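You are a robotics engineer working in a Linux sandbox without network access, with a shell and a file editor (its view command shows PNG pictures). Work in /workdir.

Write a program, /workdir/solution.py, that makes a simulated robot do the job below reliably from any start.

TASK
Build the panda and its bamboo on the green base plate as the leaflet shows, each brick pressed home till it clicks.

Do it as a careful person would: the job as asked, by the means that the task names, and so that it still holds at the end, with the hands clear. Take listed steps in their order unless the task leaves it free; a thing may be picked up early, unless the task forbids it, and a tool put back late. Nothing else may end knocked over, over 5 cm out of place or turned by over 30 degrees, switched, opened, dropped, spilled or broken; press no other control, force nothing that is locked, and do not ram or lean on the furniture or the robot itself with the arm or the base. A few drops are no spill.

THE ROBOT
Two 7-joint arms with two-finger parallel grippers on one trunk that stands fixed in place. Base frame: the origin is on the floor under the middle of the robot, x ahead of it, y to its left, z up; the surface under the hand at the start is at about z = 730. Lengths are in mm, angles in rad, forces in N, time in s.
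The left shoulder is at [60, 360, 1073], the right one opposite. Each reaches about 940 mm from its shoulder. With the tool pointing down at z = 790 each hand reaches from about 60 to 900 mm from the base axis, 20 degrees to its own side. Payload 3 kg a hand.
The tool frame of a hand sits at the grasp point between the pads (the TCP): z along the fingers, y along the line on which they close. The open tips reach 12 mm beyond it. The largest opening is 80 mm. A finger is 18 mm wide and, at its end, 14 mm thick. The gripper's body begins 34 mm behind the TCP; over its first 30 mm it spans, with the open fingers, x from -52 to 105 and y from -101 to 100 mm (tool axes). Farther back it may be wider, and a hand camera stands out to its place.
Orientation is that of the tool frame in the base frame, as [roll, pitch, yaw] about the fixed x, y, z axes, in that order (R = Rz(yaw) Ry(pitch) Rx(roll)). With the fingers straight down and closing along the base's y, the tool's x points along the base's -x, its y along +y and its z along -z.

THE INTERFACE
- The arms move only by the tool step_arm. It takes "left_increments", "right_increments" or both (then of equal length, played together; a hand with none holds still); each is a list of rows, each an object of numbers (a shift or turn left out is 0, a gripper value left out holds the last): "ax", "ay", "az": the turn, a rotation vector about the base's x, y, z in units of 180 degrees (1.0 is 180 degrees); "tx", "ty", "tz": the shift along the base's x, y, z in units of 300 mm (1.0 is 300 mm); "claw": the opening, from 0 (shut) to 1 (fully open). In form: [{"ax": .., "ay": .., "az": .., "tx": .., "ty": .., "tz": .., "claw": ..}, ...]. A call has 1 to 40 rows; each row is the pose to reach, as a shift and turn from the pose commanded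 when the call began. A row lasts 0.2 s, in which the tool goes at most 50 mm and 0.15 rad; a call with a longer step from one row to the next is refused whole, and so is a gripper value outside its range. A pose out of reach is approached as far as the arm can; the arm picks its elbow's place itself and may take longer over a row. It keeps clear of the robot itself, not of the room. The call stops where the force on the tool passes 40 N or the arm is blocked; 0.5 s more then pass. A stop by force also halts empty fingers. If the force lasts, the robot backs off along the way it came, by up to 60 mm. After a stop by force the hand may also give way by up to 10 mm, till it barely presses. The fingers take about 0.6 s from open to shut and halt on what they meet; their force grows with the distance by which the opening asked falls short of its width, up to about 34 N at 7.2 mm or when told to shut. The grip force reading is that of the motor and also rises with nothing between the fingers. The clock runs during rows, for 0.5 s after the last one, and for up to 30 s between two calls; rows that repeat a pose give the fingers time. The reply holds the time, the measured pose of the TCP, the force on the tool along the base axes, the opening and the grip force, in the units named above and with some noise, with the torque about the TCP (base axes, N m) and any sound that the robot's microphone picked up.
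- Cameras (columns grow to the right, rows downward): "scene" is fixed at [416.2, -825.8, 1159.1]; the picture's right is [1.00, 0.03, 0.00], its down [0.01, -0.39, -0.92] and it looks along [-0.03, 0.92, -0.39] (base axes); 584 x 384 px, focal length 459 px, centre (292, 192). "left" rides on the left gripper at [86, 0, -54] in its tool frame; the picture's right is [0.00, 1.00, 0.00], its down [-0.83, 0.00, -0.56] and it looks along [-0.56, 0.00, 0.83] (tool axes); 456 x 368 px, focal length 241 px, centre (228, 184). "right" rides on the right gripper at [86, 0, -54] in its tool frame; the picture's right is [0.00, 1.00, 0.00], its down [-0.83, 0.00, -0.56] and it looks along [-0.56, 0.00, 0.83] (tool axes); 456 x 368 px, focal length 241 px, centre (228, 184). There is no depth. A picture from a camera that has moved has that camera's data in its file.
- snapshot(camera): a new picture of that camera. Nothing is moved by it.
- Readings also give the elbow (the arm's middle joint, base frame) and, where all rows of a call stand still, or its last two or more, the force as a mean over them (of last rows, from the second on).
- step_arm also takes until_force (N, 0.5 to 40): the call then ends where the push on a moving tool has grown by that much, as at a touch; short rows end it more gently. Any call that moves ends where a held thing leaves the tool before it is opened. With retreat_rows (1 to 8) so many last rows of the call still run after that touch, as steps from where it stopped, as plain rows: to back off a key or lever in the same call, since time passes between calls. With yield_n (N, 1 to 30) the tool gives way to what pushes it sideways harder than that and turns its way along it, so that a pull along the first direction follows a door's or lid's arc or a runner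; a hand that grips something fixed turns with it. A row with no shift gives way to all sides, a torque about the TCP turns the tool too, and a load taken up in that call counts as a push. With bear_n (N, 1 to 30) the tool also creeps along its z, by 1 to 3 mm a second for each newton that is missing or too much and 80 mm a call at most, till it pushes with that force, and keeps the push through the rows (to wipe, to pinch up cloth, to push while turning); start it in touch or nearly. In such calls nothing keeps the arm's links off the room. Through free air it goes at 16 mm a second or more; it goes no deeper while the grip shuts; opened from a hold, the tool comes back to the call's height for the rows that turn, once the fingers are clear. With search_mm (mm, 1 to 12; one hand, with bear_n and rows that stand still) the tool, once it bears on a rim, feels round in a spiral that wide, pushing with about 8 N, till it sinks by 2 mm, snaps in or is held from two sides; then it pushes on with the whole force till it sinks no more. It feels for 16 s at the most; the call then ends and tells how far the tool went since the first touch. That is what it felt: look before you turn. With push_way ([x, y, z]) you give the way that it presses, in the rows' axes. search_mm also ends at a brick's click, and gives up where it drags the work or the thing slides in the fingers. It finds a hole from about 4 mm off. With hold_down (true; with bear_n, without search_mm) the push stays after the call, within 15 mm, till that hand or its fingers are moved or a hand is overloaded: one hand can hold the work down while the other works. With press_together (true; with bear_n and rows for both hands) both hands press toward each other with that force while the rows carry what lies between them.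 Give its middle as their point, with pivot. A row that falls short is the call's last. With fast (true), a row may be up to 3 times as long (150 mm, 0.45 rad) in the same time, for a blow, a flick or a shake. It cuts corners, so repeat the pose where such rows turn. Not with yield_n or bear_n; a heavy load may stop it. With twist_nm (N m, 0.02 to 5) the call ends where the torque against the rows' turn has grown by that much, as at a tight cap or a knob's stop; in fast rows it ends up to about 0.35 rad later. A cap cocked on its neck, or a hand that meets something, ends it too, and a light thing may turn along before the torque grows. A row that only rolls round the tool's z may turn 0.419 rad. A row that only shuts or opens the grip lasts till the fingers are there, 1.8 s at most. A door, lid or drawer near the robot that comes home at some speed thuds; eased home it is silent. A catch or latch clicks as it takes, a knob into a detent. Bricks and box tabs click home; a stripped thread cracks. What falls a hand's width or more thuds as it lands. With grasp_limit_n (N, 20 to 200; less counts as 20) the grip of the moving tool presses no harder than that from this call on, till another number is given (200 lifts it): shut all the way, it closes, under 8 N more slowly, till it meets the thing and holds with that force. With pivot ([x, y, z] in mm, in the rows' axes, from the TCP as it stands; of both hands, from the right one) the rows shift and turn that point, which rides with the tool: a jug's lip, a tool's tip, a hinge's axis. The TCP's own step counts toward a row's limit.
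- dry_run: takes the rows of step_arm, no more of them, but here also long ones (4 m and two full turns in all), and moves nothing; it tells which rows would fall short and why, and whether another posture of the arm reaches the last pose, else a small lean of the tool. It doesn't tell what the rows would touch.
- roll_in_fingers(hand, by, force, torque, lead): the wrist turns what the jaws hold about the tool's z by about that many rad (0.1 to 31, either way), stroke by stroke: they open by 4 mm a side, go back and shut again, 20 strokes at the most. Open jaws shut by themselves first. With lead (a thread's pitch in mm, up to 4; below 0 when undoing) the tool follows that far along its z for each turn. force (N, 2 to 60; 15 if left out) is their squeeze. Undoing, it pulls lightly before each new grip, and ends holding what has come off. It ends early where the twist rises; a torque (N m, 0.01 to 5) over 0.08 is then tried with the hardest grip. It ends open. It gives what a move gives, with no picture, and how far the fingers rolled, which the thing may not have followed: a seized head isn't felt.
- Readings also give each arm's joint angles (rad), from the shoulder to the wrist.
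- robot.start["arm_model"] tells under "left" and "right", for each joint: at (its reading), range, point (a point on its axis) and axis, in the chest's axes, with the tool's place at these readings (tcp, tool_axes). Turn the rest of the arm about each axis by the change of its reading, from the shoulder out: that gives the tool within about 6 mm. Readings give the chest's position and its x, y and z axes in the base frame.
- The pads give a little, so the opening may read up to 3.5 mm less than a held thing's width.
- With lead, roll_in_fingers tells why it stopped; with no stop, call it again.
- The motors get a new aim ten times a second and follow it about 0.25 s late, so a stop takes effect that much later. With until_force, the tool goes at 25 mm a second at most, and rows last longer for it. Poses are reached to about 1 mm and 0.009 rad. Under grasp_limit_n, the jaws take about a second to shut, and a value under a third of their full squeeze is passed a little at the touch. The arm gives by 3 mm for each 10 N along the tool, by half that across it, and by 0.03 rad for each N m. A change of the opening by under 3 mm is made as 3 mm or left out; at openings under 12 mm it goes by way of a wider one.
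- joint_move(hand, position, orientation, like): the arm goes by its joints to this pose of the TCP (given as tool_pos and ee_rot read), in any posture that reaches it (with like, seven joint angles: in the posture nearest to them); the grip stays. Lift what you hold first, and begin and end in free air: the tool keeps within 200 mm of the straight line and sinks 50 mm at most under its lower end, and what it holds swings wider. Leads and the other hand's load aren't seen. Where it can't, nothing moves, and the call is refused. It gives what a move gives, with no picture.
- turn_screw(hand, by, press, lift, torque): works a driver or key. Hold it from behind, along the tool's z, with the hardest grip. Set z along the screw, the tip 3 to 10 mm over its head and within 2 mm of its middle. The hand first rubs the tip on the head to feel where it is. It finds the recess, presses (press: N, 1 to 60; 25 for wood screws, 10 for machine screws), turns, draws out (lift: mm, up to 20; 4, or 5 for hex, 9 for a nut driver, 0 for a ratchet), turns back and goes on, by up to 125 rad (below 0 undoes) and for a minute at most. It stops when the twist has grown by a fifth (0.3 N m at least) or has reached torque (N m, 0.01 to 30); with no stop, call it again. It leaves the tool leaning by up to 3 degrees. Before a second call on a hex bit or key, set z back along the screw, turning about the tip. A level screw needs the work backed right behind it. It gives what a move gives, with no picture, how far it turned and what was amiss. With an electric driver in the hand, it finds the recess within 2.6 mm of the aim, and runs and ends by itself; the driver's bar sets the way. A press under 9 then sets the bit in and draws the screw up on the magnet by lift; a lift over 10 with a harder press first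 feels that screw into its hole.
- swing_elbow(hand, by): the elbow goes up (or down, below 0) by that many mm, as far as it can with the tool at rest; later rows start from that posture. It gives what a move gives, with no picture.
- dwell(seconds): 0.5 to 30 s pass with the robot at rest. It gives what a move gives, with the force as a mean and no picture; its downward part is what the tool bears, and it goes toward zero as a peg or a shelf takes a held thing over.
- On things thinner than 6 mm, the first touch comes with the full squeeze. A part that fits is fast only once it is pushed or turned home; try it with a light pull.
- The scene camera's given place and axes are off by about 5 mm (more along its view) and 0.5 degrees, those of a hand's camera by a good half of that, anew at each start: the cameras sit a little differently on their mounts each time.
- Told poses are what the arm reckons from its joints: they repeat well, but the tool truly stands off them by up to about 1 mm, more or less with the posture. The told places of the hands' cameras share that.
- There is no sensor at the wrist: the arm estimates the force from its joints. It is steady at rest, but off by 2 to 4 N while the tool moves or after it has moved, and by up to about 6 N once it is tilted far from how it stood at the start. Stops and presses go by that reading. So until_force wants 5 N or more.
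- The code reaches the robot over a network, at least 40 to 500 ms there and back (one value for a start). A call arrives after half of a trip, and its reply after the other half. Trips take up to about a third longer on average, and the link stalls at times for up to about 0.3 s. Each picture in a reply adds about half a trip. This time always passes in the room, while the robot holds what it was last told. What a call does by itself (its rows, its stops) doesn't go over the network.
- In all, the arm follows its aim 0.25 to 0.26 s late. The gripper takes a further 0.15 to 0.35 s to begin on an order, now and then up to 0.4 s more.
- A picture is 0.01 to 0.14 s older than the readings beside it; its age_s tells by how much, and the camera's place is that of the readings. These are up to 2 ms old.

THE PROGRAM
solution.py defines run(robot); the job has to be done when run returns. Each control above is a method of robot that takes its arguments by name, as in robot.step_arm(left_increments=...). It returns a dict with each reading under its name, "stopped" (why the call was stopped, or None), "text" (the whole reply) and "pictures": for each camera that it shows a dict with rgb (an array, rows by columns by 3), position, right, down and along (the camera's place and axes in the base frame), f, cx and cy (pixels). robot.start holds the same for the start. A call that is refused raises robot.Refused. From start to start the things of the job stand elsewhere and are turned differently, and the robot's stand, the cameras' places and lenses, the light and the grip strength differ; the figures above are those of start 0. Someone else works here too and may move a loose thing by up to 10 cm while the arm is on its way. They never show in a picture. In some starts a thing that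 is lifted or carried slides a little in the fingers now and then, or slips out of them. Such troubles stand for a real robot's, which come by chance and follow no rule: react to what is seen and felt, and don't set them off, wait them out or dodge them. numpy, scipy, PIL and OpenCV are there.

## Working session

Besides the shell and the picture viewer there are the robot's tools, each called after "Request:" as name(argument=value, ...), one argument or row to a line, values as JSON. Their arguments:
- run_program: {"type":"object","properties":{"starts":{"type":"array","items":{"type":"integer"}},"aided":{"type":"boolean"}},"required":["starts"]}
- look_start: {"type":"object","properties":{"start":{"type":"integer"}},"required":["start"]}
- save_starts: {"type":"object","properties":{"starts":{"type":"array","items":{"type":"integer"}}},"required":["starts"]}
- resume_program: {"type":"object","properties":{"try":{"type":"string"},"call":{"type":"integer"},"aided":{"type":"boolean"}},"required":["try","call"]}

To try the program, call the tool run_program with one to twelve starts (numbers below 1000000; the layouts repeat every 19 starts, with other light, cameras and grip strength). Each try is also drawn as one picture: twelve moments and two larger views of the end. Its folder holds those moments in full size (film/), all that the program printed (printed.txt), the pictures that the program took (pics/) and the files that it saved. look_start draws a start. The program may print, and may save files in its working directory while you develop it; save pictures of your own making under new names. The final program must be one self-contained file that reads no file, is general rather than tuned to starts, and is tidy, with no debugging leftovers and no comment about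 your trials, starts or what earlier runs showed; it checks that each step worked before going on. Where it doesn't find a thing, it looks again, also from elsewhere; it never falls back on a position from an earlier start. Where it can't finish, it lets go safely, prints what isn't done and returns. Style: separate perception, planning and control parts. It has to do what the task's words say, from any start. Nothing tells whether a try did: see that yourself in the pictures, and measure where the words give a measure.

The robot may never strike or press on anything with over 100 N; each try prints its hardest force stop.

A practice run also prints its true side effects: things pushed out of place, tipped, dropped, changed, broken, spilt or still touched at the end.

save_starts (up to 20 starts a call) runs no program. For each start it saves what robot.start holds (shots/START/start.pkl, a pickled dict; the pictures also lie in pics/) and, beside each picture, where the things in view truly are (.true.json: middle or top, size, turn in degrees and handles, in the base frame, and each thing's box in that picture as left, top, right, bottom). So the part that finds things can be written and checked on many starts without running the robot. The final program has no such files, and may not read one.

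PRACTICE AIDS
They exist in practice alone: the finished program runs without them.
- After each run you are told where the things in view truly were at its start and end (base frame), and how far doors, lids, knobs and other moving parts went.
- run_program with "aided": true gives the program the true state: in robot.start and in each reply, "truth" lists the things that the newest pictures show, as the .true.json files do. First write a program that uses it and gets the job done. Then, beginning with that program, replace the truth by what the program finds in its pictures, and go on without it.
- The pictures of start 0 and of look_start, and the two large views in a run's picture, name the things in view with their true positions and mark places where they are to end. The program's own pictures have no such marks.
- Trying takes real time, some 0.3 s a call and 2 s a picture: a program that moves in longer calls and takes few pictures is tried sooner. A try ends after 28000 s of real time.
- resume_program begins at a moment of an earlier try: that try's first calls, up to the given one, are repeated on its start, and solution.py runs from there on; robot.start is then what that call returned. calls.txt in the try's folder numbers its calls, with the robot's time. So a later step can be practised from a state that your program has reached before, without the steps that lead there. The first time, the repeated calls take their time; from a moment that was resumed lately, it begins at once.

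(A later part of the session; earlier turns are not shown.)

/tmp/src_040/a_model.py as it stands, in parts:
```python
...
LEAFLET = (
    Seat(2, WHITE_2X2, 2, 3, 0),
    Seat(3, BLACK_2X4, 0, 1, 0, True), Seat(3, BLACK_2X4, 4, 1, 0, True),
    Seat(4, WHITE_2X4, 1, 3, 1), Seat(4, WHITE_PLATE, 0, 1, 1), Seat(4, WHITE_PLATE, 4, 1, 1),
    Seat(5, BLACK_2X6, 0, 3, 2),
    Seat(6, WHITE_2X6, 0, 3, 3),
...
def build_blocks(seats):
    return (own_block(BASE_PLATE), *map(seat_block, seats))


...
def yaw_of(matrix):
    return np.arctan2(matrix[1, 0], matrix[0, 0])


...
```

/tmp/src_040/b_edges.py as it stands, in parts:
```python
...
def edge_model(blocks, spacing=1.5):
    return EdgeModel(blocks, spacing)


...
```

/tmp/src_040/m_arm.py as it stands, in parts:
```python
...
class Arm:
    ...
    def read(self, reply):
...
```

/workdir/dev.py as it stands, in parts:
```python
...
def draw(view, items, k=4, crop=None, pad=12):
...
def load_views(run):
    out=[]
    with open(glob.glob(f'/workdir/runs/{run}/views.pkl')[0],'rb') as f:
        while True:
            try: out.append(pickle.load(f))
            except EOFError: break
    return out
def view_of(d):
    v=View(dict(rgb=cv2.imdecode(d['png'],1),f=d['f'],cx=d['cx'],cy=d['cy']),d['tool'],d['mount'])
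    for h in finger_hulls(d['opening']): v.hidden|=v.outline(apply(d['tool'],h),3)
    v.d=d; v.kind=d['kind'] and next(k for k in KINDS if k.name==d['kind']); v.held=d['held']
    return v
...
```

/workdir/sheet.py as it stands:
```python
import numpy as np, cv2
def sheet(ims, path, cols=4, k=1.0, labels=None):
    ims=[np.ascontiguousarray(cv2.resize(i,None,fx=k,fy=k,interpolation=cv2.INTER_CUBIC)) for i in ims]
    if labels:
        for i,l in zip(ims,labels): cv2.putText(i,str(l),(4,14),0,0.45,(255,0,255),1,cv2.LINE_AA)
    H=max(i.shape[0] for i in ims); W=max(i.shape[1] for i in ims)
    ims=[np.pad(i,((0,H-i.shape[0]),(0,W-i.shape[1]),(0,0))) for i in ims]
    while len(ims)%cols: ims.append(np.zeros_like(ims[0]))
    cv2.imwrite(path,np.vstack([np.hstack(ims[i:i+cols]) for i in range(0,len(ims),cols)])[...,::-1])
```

```bash
cd /workdir; ./lg 044_start210 13 16 200
```

```text
 883.1 == seat 13 white 2x6 cpu 147 01:26:29 call 433
 887.5 move right white 2x6 direct [648.3 -309.1 755.9] w 32.0 lean 0 up [0 0 1]
 891.9 #83 identify white 2x6 -> [648.4 -309.1 736.2] [0.1 -0.1 -0.2 0.5 -0.2 8.6]
 895.7 feel 7 free
 901.6 #84 held 0.73 [-0.5 0.1 -0.3 1.6 -0.1 -3.9]
 901.6 #84 build 0.65 [-0.5 -1.4 0.6 -1.8 -1.3 2.5]
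 909.1 SETBACK INJECTED drop beside the panda F
 919.5 #86 build 0.53 [-0.7 0.1 0.2 -0.1 -0.1 0.5]
 919.5 strays white 2x6 [85, 86] near [504.8 58.4 736.1] 230 [506.1 48.9 783 ]
 937.2 strays white 2x6 [87, 88, 89] near [506.1 48.9 783 ] 80 [507.4 44.3 771.4] [469 113 848.1]
 937.2 stray fit white 2x6 [507.4 44.3 771.4] ('1.02', array([505 , 58.2, 782.5]), 'z', array([0., 0., 10]))
 937.2 stray fit white 2x6 [469 113 848.1] ('0.38', array([500.5, 68.2, 855.5]), 'z', array([-3.9, 8.4, -3.7]))
 937.2 stray fit white 2x6 [463 87.6 854.4] ('0.29', array([463.1, 77.7, 849.7]), 'z', array([-1.4, -3.4, 9.3]))
 937.2 EXAMINE True False
 937.2 move right white 2x6 RELOCATE [509.9 32.7 794.8] w 32.0 lean 21 up [0 0 1]
 977.0 feel 7 free
 980.2 #90 build None None
 980.2 #90 HANGS True
 983.0 feel 8 free
 985.5 SETBACK the build came along with the
 997.3 #92 build None None
 997.3 #92 build 0.55 [-2.7 -1.4 0.4 0.4 -0.3 62.2]
 997.3 #92 build 0.55 [-2 0 0.4 0.3 -0.3 11.7]
 997.3 #92 build 0.55 [-7.6 -2.4 0.5 0.5 -0.4 111.4]
 997.3 #92 build 0.55 [0.6 0.5 0.4 0.5 -0.3 -37.4]
 997.3 #92 build 0.55 [0.5 0.5 0.4 0.3 -0.2 -87.6]
 997.3 #92 build None None
 997.3 #92 SEARCH [-64.6 -21.5 0.4 0.4 -0.4 312.6]
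 997.3 strays white 2x6 [91, 92] near [508.7 33.2 736.1] 230 [495.2 58.5 771.3]
1018.6 strays white 2x6 [93, 94, 95] near [495.2 58.5 771.3] 80 [493.5 60.8 761.1]
1018.6 stray fit white 2x6 [493.5 60.8 761.1] ('1.25', array([492.6, 62.7, 751.9]), 'z', array([3.5, 1.7, 9.2]))
1018.6 EXAMINE True False
1018.6 move right white 2x6 RELOCATE [501.4 53.6 763.3] w 32.0 lean 23 up [0 0 1]
1048.8 feel 7 touch
1048.8 SETBACK a finger met something on its way down
1060.9 #97 build 0.56 [-0.4 -0.6 0.4 -0.2 -0.7 1.9]
1060.9 strays white 2x6 [96, 97] near [500.4 54.4 736.1] 230 [494.4 58.4 772.1]
1079.4 strays white 2x6 [98, 99, 100] near [494.4 58.4 772.1] 80 [493.3 59.8 760.9]
1079.4 stray fit white 2x6 [493.3 59.8 760.9] ('1.21', array([492.1, 62.1, 751.9]), 'z', array([3.6, 1.8, 9.2]))
1079.4 EXAMINE True False
1079.4 move right white 2x6 RELOCATE [500.9 53.1 763.7] w 32.0 lean 24 up [0 0 1]
1103.4 feel 7 touch
1103.4 SETBACK a finger met something on its way down
1105.7 BUILDMOVE begins [-82.9 -62.2 39.7]
1115.0 feel 7 free
1118.6 feel 15 free
1121.2 feel 15 free
1122.7 feel 7 touch
1125.2 BUILDMOVE [-4.3 -41.3 0 ] fruitless 0
1133.4 #101 build 0.66 [0.3 0 0.1 0.3 -2.7 1.9]
1133.4 strays white 2x6 [101, 102] near [501.7 53.2 736.1] 230 [491 58.6 763.2]
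1151.5 strays white 2x6 [103, 104, 105] near [491 58.6 763.2] 80 [488.8 59.8 756.6]
1151.5 stray fit white 2x6 [488.8 59.8 756.6] ('1.25', array([488.9, 60.4, 746.3]), 'z', array([-0., -0., 10]))
1151.5 EXAMINE True False
1151.5 move right white 2x6 RELOCATE [501.6 37.6 758.8] w 32.0 lean 24 up [0 0 1]
1173.2 #106 identify white 2x6 -> [489.1 60.4 736.2] [0.2 -0.1 -0.5 -2.8 2.6 0.8]
1177.5 feel 7 free
1179.5 laying [0 0 1] True lean 24 [0 -0 10]
1185.9 feel 5 touch
1188.6 move right white 2x6 direct [513 -76.6 755.6] w 32.0 lean 0 up [0 0 1]
1196.9 #107 identify white 2x6 -> [516.8 -78.8 736.2] [3.8 -2.2 0.1 0.1 0.2 -19 ]
1200.5 feel 7 free
1205.4 #108 held 0.54 [0.1 0.2 -0.3 0.3 -0.1 -0.2]
1205.4 #108 build None None
1208.6 #109 build None None
1208.6 #109 build 0.62 [-0.3 -2.9 0.2 1.6 -0.5 43.8]
1208.6 #109 build None None
1208.6 #109 build None None
1208.6 #109 build None None
1208.6 #109 build None None
1208.6 #109 SEARCH [-59.1 -56.1 0.2 1.6 -0.7 293.8]
1213.2 #110 held 0.55 [0.2 -0 -0.1 0.4 -0 -0 ]
1213.2 #110 build 0.65 [-0.2 -0.8 0.1 -0.6 -0.9 3.5]
1215.7 feel 7 free rel [0.2 -0.2 9.5] [-2.6 -2.3 3 ]
1219.2 feel 27.0 touch rel [1 -0.2 2.3] [-2.6 -2.3 3 ]
1220.9 feel 35 free rel [1.4 0.3 1.2] [13.4 -21.3 2.9]
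1222.2 press_held [1.4 0.4 2.8] rel [0.2 0.2 1.3] [14.4 -21.3 -1.1]
1222.2 #111 held 0.59 [0.2 0 -0.1 -0.2 -0 1.6]
1230.8 feel 5 touch
1232.8 ramp [-0.5 1.9 17.3]
1236.4 bear [-0.4 2.4 32.3]
1238.3 knead 30.0 h -0.1 [-0 -0.1 0 ] lean 0
1238.3 tipheight -0.1 13 0 owed 0
1238.3 == seat 14 black 2x2 cpu 257 01:39:39 call 582
1238.3 SHUTIN [('green 2x2', array([348.6, -107.4]))]
1238.3 move right green 2x2 RELOCATE [346.8 -108.7 758.1] w 32.0 lean 21 up [0 0 1]
1245.6 #112 identify green 2x2 -> [348.4 -107.7 736 ] [-0.2 -0.3 -0.2 0 -0 14.9]
1249.5 feel 7 free
1251.4 laying [0 0 1] True lean 21 [0 0 10]
1260.8 feel 5 touch
1263.7 move right black 2x2 direct [610.3 71.7 755.6] w 32.0 lean 0 up [0 0 1]
1268.2 #113 identify black 2x2 -> [609.8 71.6 736.3] [-0.4 -0.1 0.2 0.2 -0.1 2.9]
1272.0 feel 7 free
1277.9 #114 held 0.74 [0.1 0.3 -0.9 1.1 -0 0.2]
1277.9 #114 build 0.68 [0.4 -0.2 0.2 -1.2 -1.4 -1 ]
1280.5 feel 7 free rel [-0.6 0 9.5] [3.1 -2.7 9.3]
1281.8 lower_onto [-0.5 0.2 -0.1] rel [-0.4 -0.3 8.2] [2.1 -0.7 -1.7]
1285.0 feel 19.2 touch rel [-0.1 0.2 0.5] [4.1 2.5 -3.7]
1289.4 == seat 15 black 2x2 cpu 262 01:41:14 call 606
1294.4 move left black 2x2 direct [485 337.8 755.7] w 32.0 lean 0 up [0 0 1]
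1297.4 #115 identify black 2x2 -> [485.8 337.7 736.2] [0.8 -0 -0 0.1 0.1 6.1]
1301.4 feel 7 free
1307.3 #116 held 0.60 [-0.2 0.2 -0.5 0.5 0 0.1]
1307.3 #116 build 0.61 [0.8 0.2 0 -1.1 1.9 -2 ]
1310.1 feel 7 free rel [-0.7 0.8 8.9] [-2.1 0.1 7 ]
1311.2 lower_onto [-3 1 0.8] rel [0.8 0.3 8.4] [-2.1 -1.1 -1 ]
1312.2 lower_onto [-3.6 1.2 0.4] rel [-0.7 -0.1 7.6] [-2.1 -1.1 -1 ]
1315.4 feel 19.2 touch rel [0.1 -0.1 0.4] [-2.1 -2.1 -1 ]
1319.4 == seat 16 green 2x2 cpu 263 01:42:04 call 622
1319.4 move left green 2x2 direct [478.6 15.1 757.2] w 32.0 lean 12 up [0 0 1]
1323.5 #117 identify green 2x2 -> [478.1 14 735.8] [-0.2 0.2 -0.3 -0.2 0 9.6]
1327.1 feel 7 free
1333.0 STOP stopped in row 14 (left hand): the force on the tool passed its limit at 40 N (the readings are from after the stop); the commanded pose is now the measured one
1333.0 SETBACK the left hand was stopped on its way
1337.6 #118 build 0.56 [-0.2 0.5 -0.1 -1.1 0.7 -0.1]
1337.6 #118 build 0.56 [-1.1 -0.4 -0.1 -1.1 0.6 -50.1]
1337.6 #118 build 0.56 [-0.2 0.5 -0.1 -1.1 0.7 49.9]
1337.6 #118 build 0.56 [-2.2 0.7 -0.2 -1.1 0.6 -99.7]
1337.6 #118 build 0.56 [-0.2 0.5 -0.1 -1.2 0.8 98.9]
1337.6 #118 build None None
1337.6 #118 SEARCH [-0.2 0.5 -0.1 -1.2 0.7 -1.1]
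1337.6 laying [0 0 1] True lean 12 [0 -0 10]
1348.0 feel 5 touch
1350.8 move left green 2x2 direct [477.8 14.1 757.6] w 32.0 lean 16 up [0 0 1]
1353.6 #119 identify green 2x2 -> [478.7 11.9 735.8] [0.5 -0.6 -0.3 -0.2 0 5.1]
1357.3 feel 7 free
1365.6 #120 held 0.56 [-0.2 0.1 -0.6 0.7 -0 0.4]
1365.6 #120 build 0.65 [1 -0.6 -0.5 -1.3 -1.8 5.2]
1368.5 feel 7 free rel [-0.1 0 9.4] [2.2 -8.9 -8 ]
1369.5 lower_onto [-3.6 1.5 0.2] rel [-0.5 -0.2 8 ] [2.2 7.7 6.7]
1370.6 lower_onto [-3.1 1.7 0.3] rel [-0.4 -0 7 ] [2.2 5.7 -2.8]
1372.9 feel 19.2 touch rel [0.6 0.6 2.5] [2.2 7.7 -2.3]
1372.9 #121 held 0.65 [-0 0.1 -0.1 0.1 -0.1 -0.3]
1375.0 #122 build 0.59 [-0.1 0 -0.2 -1.1 -1.2 14.3]
1375.0 #122 HANGS False
1377.0 #123 held 0.56 [-0 -0.1 0.1 -0.2 -0.1 0.3]
1377.0 #123 build 0.65 [-0.8 0.3 -0.1 -1.5 -1.4 19.2]
1379.7 feel 7 free rel [-2.1 -0.9 7.3] [5.3 0.1 -2.6]
1380.8 lower_onto [-3.3 2.3 1.4] rel [-1.4 -0.9 8.6] [5.3 1 -2.4]
1381.8 lower_onto [-3.6 1.6 1.2] rel [-1.7 0.1 7.4] [5.3 0.1 -2.6]
1384.9 feel 19.2 touch rel [-0.4 1.3 0.9] [5.3 0.1 -2.6]
1384.9 #124 held 0.66 [0 0 -0.1 -0.1 -0.1 -0.5]
1393.9 feel 5 touch
1396.0 ramp [-4.3 0.9 7.4]
1399.6 bear [-11.9 -0.2 20 ]
1401.3 knead 18.0 h -2.4 [-0.1 0.9 0 ] lean 21
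1405.0 feel 5 touch
1407.0 ramp [-8 1.3 4.1]
1410.7 bear [-12.3 -1.4 22.6]
1412.3 knead 18.0 h -5.4 [0.2 -0 0 ] lean 21
1412.3 tipheight -5.4 16 0 owed 1
1414.1 HEARD pop
1414.1 text ['heard: pop']
1414.1 STOP stopped in row 3 (left hand): the force on the tool passed its limit at 40 N (the readings are from after the stop); the commanded pose is now the measured one
1414.1 SETBACK the left hand was stopped on its way
1421.0 #125 build 0.55 [0.3 -0.1 0.6 -1.8 2.7 14 ]
1421.0 #125 build 0.55 [0.3 -0.1 0.6 -1.8 2.7 -36 ]
1421.0 #125 build 0.57 [0.2 -0.1 0.6 -2.1 3.1 63.5]
1421.0 #125 build 0.56 [2.2 3.7 0.6 -2 2.8 -86.1]
1421.0 #125 build None None
1421.0 #125 build None None
1421.0 #125 SEARCH [2.2 -2.1 0.6 -2.1 3.1 13.5]
1428.9 #126 build 0.54 [0.9 -0.2 0.5 -1.5 1.8 3.8]
1428.9 #126 LEAN [0 -0.1]
1436.8 feel 5 touch
1438.8 ramp [-3.3 2 9.5]
1442.6 bear [-5.5 2.8 20.1]
1444.3 knead 18.0 h -0.5 [0.3 1 0 ] lean 21
1448.1 feel 5 touch
1450.2 ramp [-8.3 1.2 10.4]
1453.8 bear [-16.6 0 22.7]
1455.5 knead 18.0 h -5.0 [0.2 0.4 0 ] lean 21
1455.5 tipheight -5.0 16 0 owed 1
1462.0 feel 5 touch
1464.2 ramp [-5.9 6.4 16.6]
1467.9 bear [-4.8 5.4 18.9]
1469.6 knead 18.0 h 0.2 [-0.3 -0.5 0 ] lean 0
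1469.6 tipheight 0.2 15 0 owed 0
```

```bash
cd /workdir; cat dev.py; ls runs/044_start210
```

```text
import glob, pickle, time
exec(''.join(open(f).read() for f in sorted(glob.glob('/workdir/src/[a-y]_*.py'))))
from sheet import sheet
np.set_printoptions(precision=2,suppress=True,linewidth=170)
def told_camera(p):
    M=np.stack([p['right'],p['down'],p['along']],1); U,_,V=np.linalg.svd(M)
    return pose(p['position'],U@V)
def draw(view, items, k=4, crop=None, pad=12):
    im=cv2.resize(view.rgb,None,fx=k,fy=k,interpolation=cv2.INTER_CUBIC)
    allp=[]
    for it in items:
        m,T=it[:2]; idx=m.seen(view,T,it[2] if len(it)>2 else None)
        px=view.project(apply(T,m.points[idx])); allp.append(px)
        for q,g in zip((px+0.5)*k-0.5,1-m.on_box[idx].astype(int)):
            cv2.circle(im,(int(q[0]*16),int(q[1]*16)),16,[(255,0,0),(255,255,0),(255,0,255),(0,255,255)][g],-1,cv2.LINE_AA,4)
    if crop is True:
        a=np.concatenate(allp); lo=np.maximum(a.min(0)-pad,0).astype(int)*k; hi=(a.max(0)+pad).astype(int)*k
        return im[lo[1]:hi[1],lo[0]:hi[0]]
    if crop: return im[crop[1]*k:crop[3]*k,crop[0]*k:crop[2]*k]
    return im
def kind_of(name):
    n=name.replace('two','2').replace('-by-','x').replace('four','4').replace('six','6').replace('one','1').replace('building ','')
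    return next((k for k in globals().values() if isinstance(k,Kind) and k.name==n),ORANGE_2X2)
def truth_pose(t):
    k=kind_of(t['name']); return flat_pose(t['centre'][0],t['centre'][1],t['centre'][2]-(k.height+4.2)/2-0.3,np.radians(t['yaw']))
KINDS=[k for k in list(globals().values()) if isinstance(k,Kind)]
def make_view(p,mount=None,grow=8):
    v=View(p,p['tool'],inverse(p['tool'])@told_camera(p) if mount is None else mount)
    for h in finger_hulls(p['opening']): v.hidden|=v.outline(apply(p['tool'],h),grow)
    return v
def paint(maps):
    C=dict(mat=(0,0,160),wood=(110,80,30),green=(0,255,0),orange=(255,140,0),white=(255,255,255),black=(255,0,255))
    return np.clip(sum(maps[k][...,None]*np.array(c) for k,c in C.items()),0,255).astype(np.uint8)
def load_views(run):
    out=[]
    with open(glob.glob(f'/workdir/runs/{run}/views.pkl')[0],'rb') as f:
        while True:
            try: out.append(pickle.load(f))
            except EOFError: break
    return out
def view_of(d):
    v=View(dict(rgb=cv2.imdecode(d['png'],1),f=d['f'],cx=d['cx'],cy=d['cy']),d['tool'],d['mount'])
    for h in finger_hulls(d['opening']): v.hidden|=v.outline(apply(d['tool'],h),3)
    v.d=d; v.kind=d['kind'] and next(k for k in KINDS if k.name==d['kind']); v.held=d['held']
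    return v
def load_table(run):
    t=TableMap.__new__(TableMap); t.__dict__=pickle.load(open(glob.glob(f'/workdir/runs/{run}/table.pkl')[0],'rb'))
    t.places = t.ORIGIN + t.CELL * np.dstack(np.mgrid[:t.SHAPE[0], :t.SHAPE[1]]); return t
class FakeArm: pass
def load_state(run,n):
    st=pickle.load(open(glob.glob(f'/workdir/runs/{run}/state{n}.pkl')[0],'rb')); names={k.name:k for k in BRICK_KINDS}
    sc=Scene(); sc.table=load_table(run); sc.plate=st['plate']; sc.level=st['level']; sc.seats=LEAFLET[:st['seats']]
    sc.loose=[LooseBrick([Sighting(names[n],p,q) for n,p,q in x]) for x in st['loose']]
    arms=[]
    for a,tool in zip(st['arms'],st['tools']):
        x=FakeArm(); x.__dict__.update(a); x.tool=tool; x.kind=x.held=None; arms.append(x)
    return sc,arms
def map_image(sc,k=2):
    t=sc.table; im=np.zeros(t.SHAPE+(3,),np.uint8); im[t.top]=(70,50,20); im[t.within_mat(t.places)>0]=(40,60,110)
    h=t.height>0; im[h]=cv2.applyColorMap(np.uint8(np.clip(t.height*2.5,0,255)),cv2.COLORMAP_JET)[...,::-1][h]
    im=cv2.resize(im,None,fx=k,fy=k,interpolation=cv2.INTER_NEAREST)
    for c in [b.corners() for b in sc.loose]+[apply(sc.plate,loose_model(BASE_PLATE).corners())]:
        cv2.polylines(im,[cv2.convexHull(np.int32(((c[:,:2]-t.ORIGIN)/3*k)[:,::-1]))],True,(255,255,255))
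    return im[:270*k][::-1,::-1]
calls.txt
film
film.png
log.txt
pics
printed.txt
solution.py
state0.pkl
state1.pkl
state10.pkl
state11.pkl
state12.pkl
state13.pkl
state14.pkl
state15.pkl
state16.pkl
state17.pkl
state18.pkl
state2.pkl
state3.pkl
state4.pkl
state5.pkl
state6.pkl
state7.pkl
state8.pkl
state9.pkl
table.pkl
views.pkl
```

```bash
cd /workdir; cat src/e_locate.py
```

```text
# ======================================================================================
# Perception: close looks at a loose brick, a held brick and the build
# ======================================================================================

X, Y, Z, ABOUT_X, ABOUT_Y, ABOUT_Z = np.eye(6)
SURE = 3.0                  # the quality of a sighting from close by


def middle_of(kind, placed):
    return apply(placed, (0, 0, kind.height / 2))


def is_aslant(placed):
    return tilt_of(placed) > 0.04


def settle_loose(views, table, kind, guess, search=False):
    """The kind's best fit to the views among its resting poses near the guess."""
    model, fits = loose_model(kind), []
    for rest in table.resting_poses(kind, guess):
        start = rest
        if search:
            start = best_match(views[0], model, rest, [(X, 8), (Y, 8), (0.03 * ABOUT_Z, 5)], middle_of(kind, rest))
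        aslant = is_aslant(rest)
        spread = [4, 4, 2, 0.06, 0.06, 0.1] if aslant else [4, 4, 0.3, 0.002, 0.002, 0.1]
        fit = fit_pose(model, views, start, spread)
        fits.append(fit._replace(support=fit.support - 0.03 * aslant))
    return max(fits, key=lambda fit: fit.support)


def identify_loose(view, maps, table, brick):
    """The likeliest kind and pose of a brick in a close view of the place where it was sighted; None if it isn't there.

    A small brick also fits a part of a larger one, so size counts.
    """
    options = []
    for kind, sighting in brick.sightings.items():
        fit = settle_loose([view], table, kind, sighting.pose, search=True)
        outline = outline_quality(view, maps, kind, fit.pose)[0]
        if fit.support + outline / 4 > 0.55:
            score = fit.support + outline / 2 + 0.02 * kind.length * kind.width + 0.04 * (kind == brick.kind)
            options.append((score, Sighting(kind, fit.pose, SURE)))
    return max(options, key=lambda option: option[0], default=(0, None))[1]


def locate_held(view, kind, held):
    """The fit of the brick between the fingers. It may slide and turn in the plane of the pads; a thin plate also cocks.

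    One picture hardly tells its distance, so it counts as only sunk or risen unless another pose fits clearly better.
    """
    model, expected = loose_model(kind), view.tool @ held
    axes = np.kron(np.eye(2), flat_pose(0, 0, 0, yaw_of(view.tool))[:3, :3])
    nothing = np.zeros_like(view.hidden)

    def fit_from(guess, sideways, pitch):
        spread = np.array([sideways, 0.5, 2, 0.05 if is_thin(kind) else 0.006, pitch, 0.006])
        return fit_pose(model, [view], guess, axes @ np.diag(spread ** -2.0) @ axes.T, hidden=nothing)

    middle = middle_of(kind, expected)
    ray = unit(middle - view.eye)
    sweeps = [(np.r_[1.5 * ray, 0, 0, 0], 6), (np.r_[0.6 * np.cross(ray, view.tool[:3, 1]), 0, 0, 0], 16),
              (axes @ ABOUT_Y * 0.05, 6)]
    turned = fit_from(best_match(view, model, expected, sweeps, middle, nothing), 2, 0.05)
    shifted = fit_from(nudged(expected, np.r_[middle_of(kind, turned.pose) - middle, 0, 0, 0]), 2, 0.001)
    sunk = fit_from(best_match(view, model, expected, [(0.5 * Z, 20)], middle, nothing), 0.35, 0.001)
    still = fit_from(expected, 0.35, 0.001)
    return max((still, 0.0), (sunk, 0.02), (shifted, 0.08), (turned, 0.12), key=lambda pair: pair[0].support - pair[1])[0]


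def edge_support(view, model, placed, chosen, hidden=None):
    """The share of the chosen points in sight that lie on an edge, and their number."""
    index = model.seen(view, placed, hidden)
    index = index[chosen[index]]
    if not len(index):
        return 0.0, 0
    offset, distinct = nearest_edges(view, *model.image_edges(view, placed, index)[1:], model.glint[index], 1.0)
    return float((distinct * np.exp(-0.5 * offset ** 2)).mean()), len(index)


def is_on_grid(view, model, placed, hidden=None):
    """A plate's studs also fit a whole pitch to the side. Tells whether its outline fits best at this pose."""
    outlines = [edge_support(view, model, placed @ pose(PITCH * np.array(shift)), model.on_box, hidden)[0]
                for shift in ((0, 0, 0), (1, 0, 0), (-1, 0, 0), (0, 1, 0), (0, -1, 0))]
    return outlines[0] > max(outlines[1:]) - 0.05


def locate_plate(view, maps, plate):
    """The fit of the bare base plate in a view whose camera is only roughly known, or None."""
    model, spread, ray = edge_model(build_blocks(())), [8, 8, 8, 0.03, 0.03, 0.03], np.r_[unit(plate[:3, 3] - view.eye), 0, 0, 0]
    fits = []
    for radius, step in ((30, 4.5), (8, 2.5), (5, 1.5)):
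        matches = [slide_to_match(view, model, nudged(plate, step * (farther * ray + 0.006 * yaw * ABOUT_Z)), radius, maps["green"])
                   for farther, yaw in product(range(-4, 5), (-1, 0, 1))]
        _, plate = max(matches, key=lambda match: match[0])
        fits.append(fit_pose(model, [view], fit_pose(model, [view], plate, spread).pose, spread))
    return max((fit for fit in fits if fit.support > 0.5 and is_on_grid(view, model, fit.pose)),
               key=lambda fit: fit.support, default=None)


def locate_build(view, seats, plate, hidden=None):
    """The fit of the base plate with the bricks on it, or None where it isn't within some mm of that pose."""
    model = edge_model(build_blocks(seats))
    guess = best_match(view, model, plate, [(X, 5), (Y, 5), (0.0125 * ABOUT_Z, 4)], plate[:3, 3], hidden)
    fit = fit_pose(model, [view], guess, [3, 3, 1, 0.002, 0.002, 0.03], hidden=hidden)
    return fit if fit.support > 0.42 and is_on_grid(view, model, fit.pose, hidden) else None


def search_build(view, seats, plate, hidden=None):
    """The fit of the build anywhere in the view, or None."""
    model = edge_model(build_blocks(seats))
    matches = [slide_to_match(view, model, plate @ flat_pose(0, 0, 0, yaw), 130, hidden=hidden)
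               for yaw in np.arange(-1.5, 1.5, 0.05)]
    guesses = [slide_to_match(view, model, guess, 25, hidden=hidden)[1] for _, guess in sorted(matches, key=lambda m: -m[0])[:6]]
    return max(filter(None, (locate_build(view, seats, guess, hidden) for guess in guesses)),
               key=lambda fit: fit.support, default=None)


def panda_lean(view, seats, plate, hidden=None):
    """How far the panda's top stands off its place, in the base frame. It leans where a joint in it has come open."""
    blocks = [seat_block(seat) for seat in seats if seat in PANDA_BODY]
    if len(blocks) < 2:
        return np.zeros(3)
    foot = seat_pose(PANDA_BODY[0])[:3, 3]
    model = edge_model(tuple(b._replace(x=b.x - foot[0], y=b.y - foot[1], z=b.z - foot[2]) for b in blocks))
    upright = plate @ pose(foot)
    sweeps = [(np.r_[0, 0, 0, 0.01 * plate[:3, 0]], 12), (np.r_[0, 0, 0, 0.01 * plate[:3, 1]], 6), (Z, 1)]
    guess = best_match(view, model, upright, sweeps, upright[:3, 3], hidden)
    fit = fit_pose(model, [view], guess, [0.03, 0.03, 0.1, 0.02, 0.02, 0.003], hidden=hidden)
    return (fit.pose - upright)[:3, 2] * (1, 1, 0) * model.high[:, 2].max() * (fit.support > 0.42)


def hangs(view, seats, resting, carried, pivot, hidden):
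    """Whether the build has come along with the hand, perhaps sagging about the pivot, rather than stayed at rest."""
    model = edge_model(build_blocks(seats))
    sweeps = [(X, 1), (Y, 1), (Z, 1), (0.02 * ABOUT_X, 4), (0.02 * ABOUT_Y, 4)]
    lifted = fit_pose(model, [view], best_match(view, model, carried, sweeps, pivot, hidden), [1, 1, 1, 0.02, 0.02, 0.01], hidden=hidden)
    stayed = locate_build(view, seats, resting, hidden)
    rise = apply(lifted.pose @ inverse(resting), pivot)[2] - pivot[2]
    return rise > 4 and (stayed is None or lifted.support > stayed.support)


# ======================================================================================
# Perception: a brick that lies anyhow
# ======================================================================================

@lru_cache(maxsize=None)
def attitudes(kind, most_tilt):
    """Rotations that cover the ways in which a brick may lie."""
    step, rotations = np.pi / 8, []
    for tilt in np.arange(0, most_tilt + 0.01, step):
        count = max(1, round(symmetry(kind) / step * np.sin(tilt)))
        yaws = np.arange(0, 2 * np.pi if np.sin(tilt) > 0.1 else symmetry(kind), min(0.26, 0.8 / kind.length))
        for way, yaw in product(np.arange(count) * symmetry(kind) / count, yaws):
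            rotations.append(Rotation.from_euler("zxz", (way, tilt, yaw)).as_matrix())
    return rotations


def locate_stray(looks, kind, place, most_tilt, could_lie):
    """The likeliest sighting of a brick near a place, from close views, or None. could_lie tells which poses can be."""
    model, (view, maps), views = loose_model(kind), looks[0], [view for view, _ in looks]
    size = full_size(kind)
    radius = int((0.2 * size[0] + 14) * view.focal / np.linalg.norm(place - view.eye))
    matches = [slide_to_match(view, model, pose(place, rotation) @ pose((0, 0, -size[2] / 2)), radius, maps[kind.colour], anchor=place)
               for rotation in attitudes(kind, most_tilt)]
    sightings = []
    for _, guess in sorted(matches, key=lambda match: -match[0])[:40]:
        middle = middle_of(kind, guess)
        guess = best_match(views[1], model, guess, [(np.r_[1.5 * unit(middle - view.eye), 0, 0, 0], 12)], middle)
        fit = fit_pose(model, views, guess, [5, 5, 5, 0.2, 0.2, 0.2], reaches=(4, 3, 2.5, 1.8, 1.5, 1.2, 0.9, 0.7, 0.7))
        if could_lie(kind, fit.pose):
            outline = np.mean([outline_quality(*look, kind, fit.pose)[0] for look in looks])
            sightings.append(((fit.support - 0.2) * fit.count * (0.5 + outline), Sighting(kind, fit.pose, fit.support + outline / 2)))
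    return max(sightings, key=lambda pair: pair[0], default=(0, None))[1]


# ======================================================================================
# Perception: what is known of the scene
# ======================================================================================

class LooseBrick:
    """A brick on the table, with a sighting for each kind that it may be. A tumbled one doesn't stand flat on the table."""

    def __init__(self, sightings, tumbled=False):
        self.sightings = {s.kind: s for s in sightings}
        self.kind, self.pose, self.quality = max(sightings, key=lambda s: s.quality)
        self.tumbled = tumbled
        self.spare = False      # the leaflet has no use for it, so it may not be what it seems
        self.shifted = False    # it lies where a hand has put it

    def corners(self):
        return apply(self.pose, loose_model(self.kind).corners())

    def overlaps(self, other):
        return any((np.abs(apply(inverse(a.pose), b.pose[:3, 3])[:2]) < half_size(a.kind) + 4).all()
                   for a, b in ((self, other), (other, self)))


class Scene:
    """The table, the loose bricks, and the base plate with the bricks seated so far."""

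    def __init__(self):
        self.level = TABLE_LEVEL + MAT_THICKNESS
        self.table = None
        self.plate = None
        self.seats = ()
        self.loose = []

    def find_plate(self, looks):
        found = [sightings[0] for view, maps in looks for sightings in find_bricks(view, maps, [BASE_PLATE], self.level)]
        best = max(found, key=lambda sighting: sighting.quality, default=None)
        if best is None or best.quality < 1.0:
            return False
        self.set_plate(best.pose)
        return True

    def set_plate(self, placed):
        self.plate = flat_pose(*placed[:2, 3], self.level, yaw_of(placed))

    def needed(self):
        return Counter(seat.kind for seat in LEAFLET[len(self.seats):])

    def stock(self):
        return Counter(brick.kind for brick in self.loose if not brick.spare)

    def sort_out(self):
        """Takes each loose brick for that kind which makes the stock suit the rest of the leaflet best."""
        needed = list(self.needed().elements())
        gains = np.array([[brick.sightings[kind].quality if kind in brick.sightings else 0.0 for kind in needed]
                          for brick in self.loose]).reshape(len(self.loose), len(needed))
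        uses = dict(zip(*linear_sum_assignment(gains, maximize=True)))
        for index, brick in enumerate(self.loose):
            brick.spare = index not in uses or gains[index, uses[index]] == 0
            if not brick.spare:
                brick.kind, brick.pose, brick.quality = brick.sightings[needed[uses[index]]]

    def build_outline(self, view, colour=None):
        """Mask of the build, or of its parts of one colour."""
        model, mask = edge_model(build_blocks(self.seats)), np.zeros_like(view.hidden)
        for index, block in enumerate(model.blocks):
            if colour in (None, block.colour):
                mask |= view.outline(apply(self.plate, model.corners(index)), grow=2)
        return mask

    def upright_bricks(self, looks):
        """The upright loose bricks in these views of the table. Their outlines are added to the colour maps."""
        sighted = []
        for view, maps in looks:
            build = self.build_outline(view)
            maps["brick"] = np.float32(build)
            outside = {name: values * (1 - build) for name, values in maps.items()}
            for sightings in find_bricks(view, outside, BRICK_KINDS, self.level - 1, lambda at: self.table.within_mat(at) > -150):
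                best = sightings[0]
                if best.quality > 1.05:
                    sighted.append(LooseBrick([s for s in sightings if s.quality > best.quality - 0.35
                                               or s.kind.length == best.kind.length]))
                    maps["brick"] += view.outline(sighted[-1].corners(), grow=3) * (best.quality > 1.15)
        bricks = []
        for brick in sorted(sighted, key=lambda brick: -brick.quality):
            if not any(brick.overlaps(other) for other in bricks):
                bricks.append(brick)
        views = [view for view, _ in looks]
        return [LooseBrick([Sighting(s.kind, fit.pose, s.quality + fit.support) for s in brick.sightings.values()
                            for fit in [settle_loose(views, self.table, s.kind, s.pose)]]) for brick in bricks]

    def check_stock(self, looks):
        """Keeps of the stock only what these views of the whole table show again."""
        seen = self.upright_bricks(looks)
        self.loose = [brick for brick in self.loose if any(
            brick.kind in other.sightings and np.linalg.norm((other.pose - brick.pose)[:3, 3]) < 8 for other in seen)]

    def forget_gone(self, looks):
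        """Drops from the stock the bricks in whose places these views show bare table."""
        def is_gone(brick):
            bare = []
            for view, maps in looks:
                if view.shows(view.project(brick.corners())).all():
                    bare.append((maps["mat"] + maps["wood"])[cv2.erode(view.outline(brick.corners()), disc(1)) > 0].mean())
            return bool(bare) and min(bare) > 0.5
        self.loose = [brick for brick in self.loose if not is_gone(brick)]

    def stray_places(self, looks, kind, near, reach):
        """Places within reach where the views show the kind's colour though no known brick is there, the likeliest first."""
        model = edge_model(build_blocks(self.seats))
        flat = self.table.places[::2, ::2].reshape(-1, 2)
        flat = flat[(np.linalg.norm(flat - near[:2], axis=1) < reach) & (self.table.within_mat(flat) > -130)]
        by_build = (np.abs((flat - self.plate[:2, 3]) @ self.plate[:2, :2]) < half_size(BASE_PLATE) + 30).all(1)
        highest = np.where(by_build, model.high[:, 2].max() + 30, 6 + full_size(kind)[0] / 2)
        points = np.concatenate([np.c_[flat, np.full(len(flat), self.level + z)][z <= highest] for z in range(4, 180, 6)])
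        evidence, witnesses = np.zeros(len(points)), np.zeros(len(points))
        for view, maps in looks:
            known = self.build_outline(view, kind.colour) | view.hidden
            for brick in self.loose:
                known |= view.outline(brick.corners(), grow=2)
            unexplained = stray_patches(view, maps, kind, known, self.level)
            pixels = view.project(points)
            shown = view.shows(pixels, known)
            evidence[shown] += cv2.GaussianBlur(unexplained, (0, 0), 2)[tuple(np.round(pixels[shown]).astype(int).T[::-1])]
            witnesses += shown
        score = evidence / (witnesses + 0.5)
        score *= np.where(self.table.tops(points, 6) > self.table.table_level, 0.6, 1)
        places, size = [], full_size(kind)[0]
        while len(points) and score.max() > 0.3 and len(places) < 12:
            apart = np.linalg.norm(points - points[score.argmax()], axis=1)
            place = points[(apart < size) & (score > 0.8 * score.max())].mean(0)
            places.append((np.linalg.norm(place[:2] - near[:2]) / 1500 - score.max(), place))
            score[np.linalg.norm(points[:, :2] - place[:2], axis=1) < 0.6 * size + 20] = 0
            score[apart < 12] = 0
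        return [place for _, place in sorted(places, key=lambda pair: pair[0])]

    def perches(self, kind):
        """Places spread over the build at which a brick could have come to rest; the first is over the next seat."""
        rise = (STUD_HEIGHT + full_size(kind)[2] / 2) * UP
        places = [(self.plate @ seat_pose(LEAFLET[len(self.seats)]))[:3, 3] + rise]
        for stud in apply(self.plate, edge_model(build_blocks(self.seats)).studs) + rise:
            if all(np.linalg.norm((stud - place) * (1, 1, 2)) > 2 * PITCH - 1 for place in places):
                places.append(stud)
        return places
```

```bash
cd /workdir; rm -f v/*.png; cat sheet.py; cat > t.py <<'E'
exec(open('dev.py').read())
vs=load_views('044_start210')
ims=[]
for n in (84,90,92,101,108,109,110,111,114):
    d=vs[n]; v=view_of(d)
    nxt=vs[n+1]
    im=draw(v,[(edge_model(build_blocks(LEAFLET[:d['seats']])),nxt['plate'])],k=2)
    cv2.putText(im,str(n),(10,30),0,1,(255,255,0),2)
    ims.append(cv2.resize(im,None,fx=.7,fy=.7,interpolation=cv2.INTER_AREA))
    print(n,d['by'],nxt['plate'][:3,3],np.degrees(yaw_of(nxt['plate'])))
rows=[np.hstack(ims[i:i+3]) for i in range(0,9,3)]
cv2.imwrite('v/a.png',np.vstack(rows)[...,::-1])
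E
python3 t.py
```

```text
import numpy as np, cv2
def sheet(ims, path, cols=4, k=1.0, labels=None):
    ims=[np.ascontiguousarray(cv2.resize(i,None,fx=k,fy=k,interpolation=cv2.INTER_CUBIC)) for i in ims]
    if labels:
        for i,l in zip(ims,labels): cv2.putText(i,str(l),(4,14),0,0.45,(255,0,255),1,cv2.LINE_AA)
    H=max(i.shape[0] for i in ims); W=max(i.shape[1] for i in ims)
    ims=[np.pad(i,((0,H-i.shape[0]),(0,W-i.shape[1]),(0,0))) for i in ims]
    while len(ims)%cols: ims.append(np.zeros_like(ims[0]))
    cv2.imwrite(path,np.vstack([np.hstack(ims[i:i+cols]) for i in range(0,len(ims),cols)])[...,::-1])
84 check_held [474.76 121.54 736.1 ] 98.46485991355985
90 takes_build_along [474.08 121.62 736.1 ] 98.494048956638
92 look_from [409.44 100.15 736.1 ] 116.40212083303174
101 look_from [404.67  58.29 736.1 ] 116.40168474047863
108 check_held [405.01  58.3  736.1 ] 116.51160768449816
109 look_from [345.93   2.2  736.1 ] 133.3479350924251
110 check_held [345.7    1.41 736.1 ] 133.55027128787836
111 check_held [345.7    1.41 736.1 ] 133.55027128787836
114 check_held [346.11   1.2  736.1 ] 133.49165224516378
```

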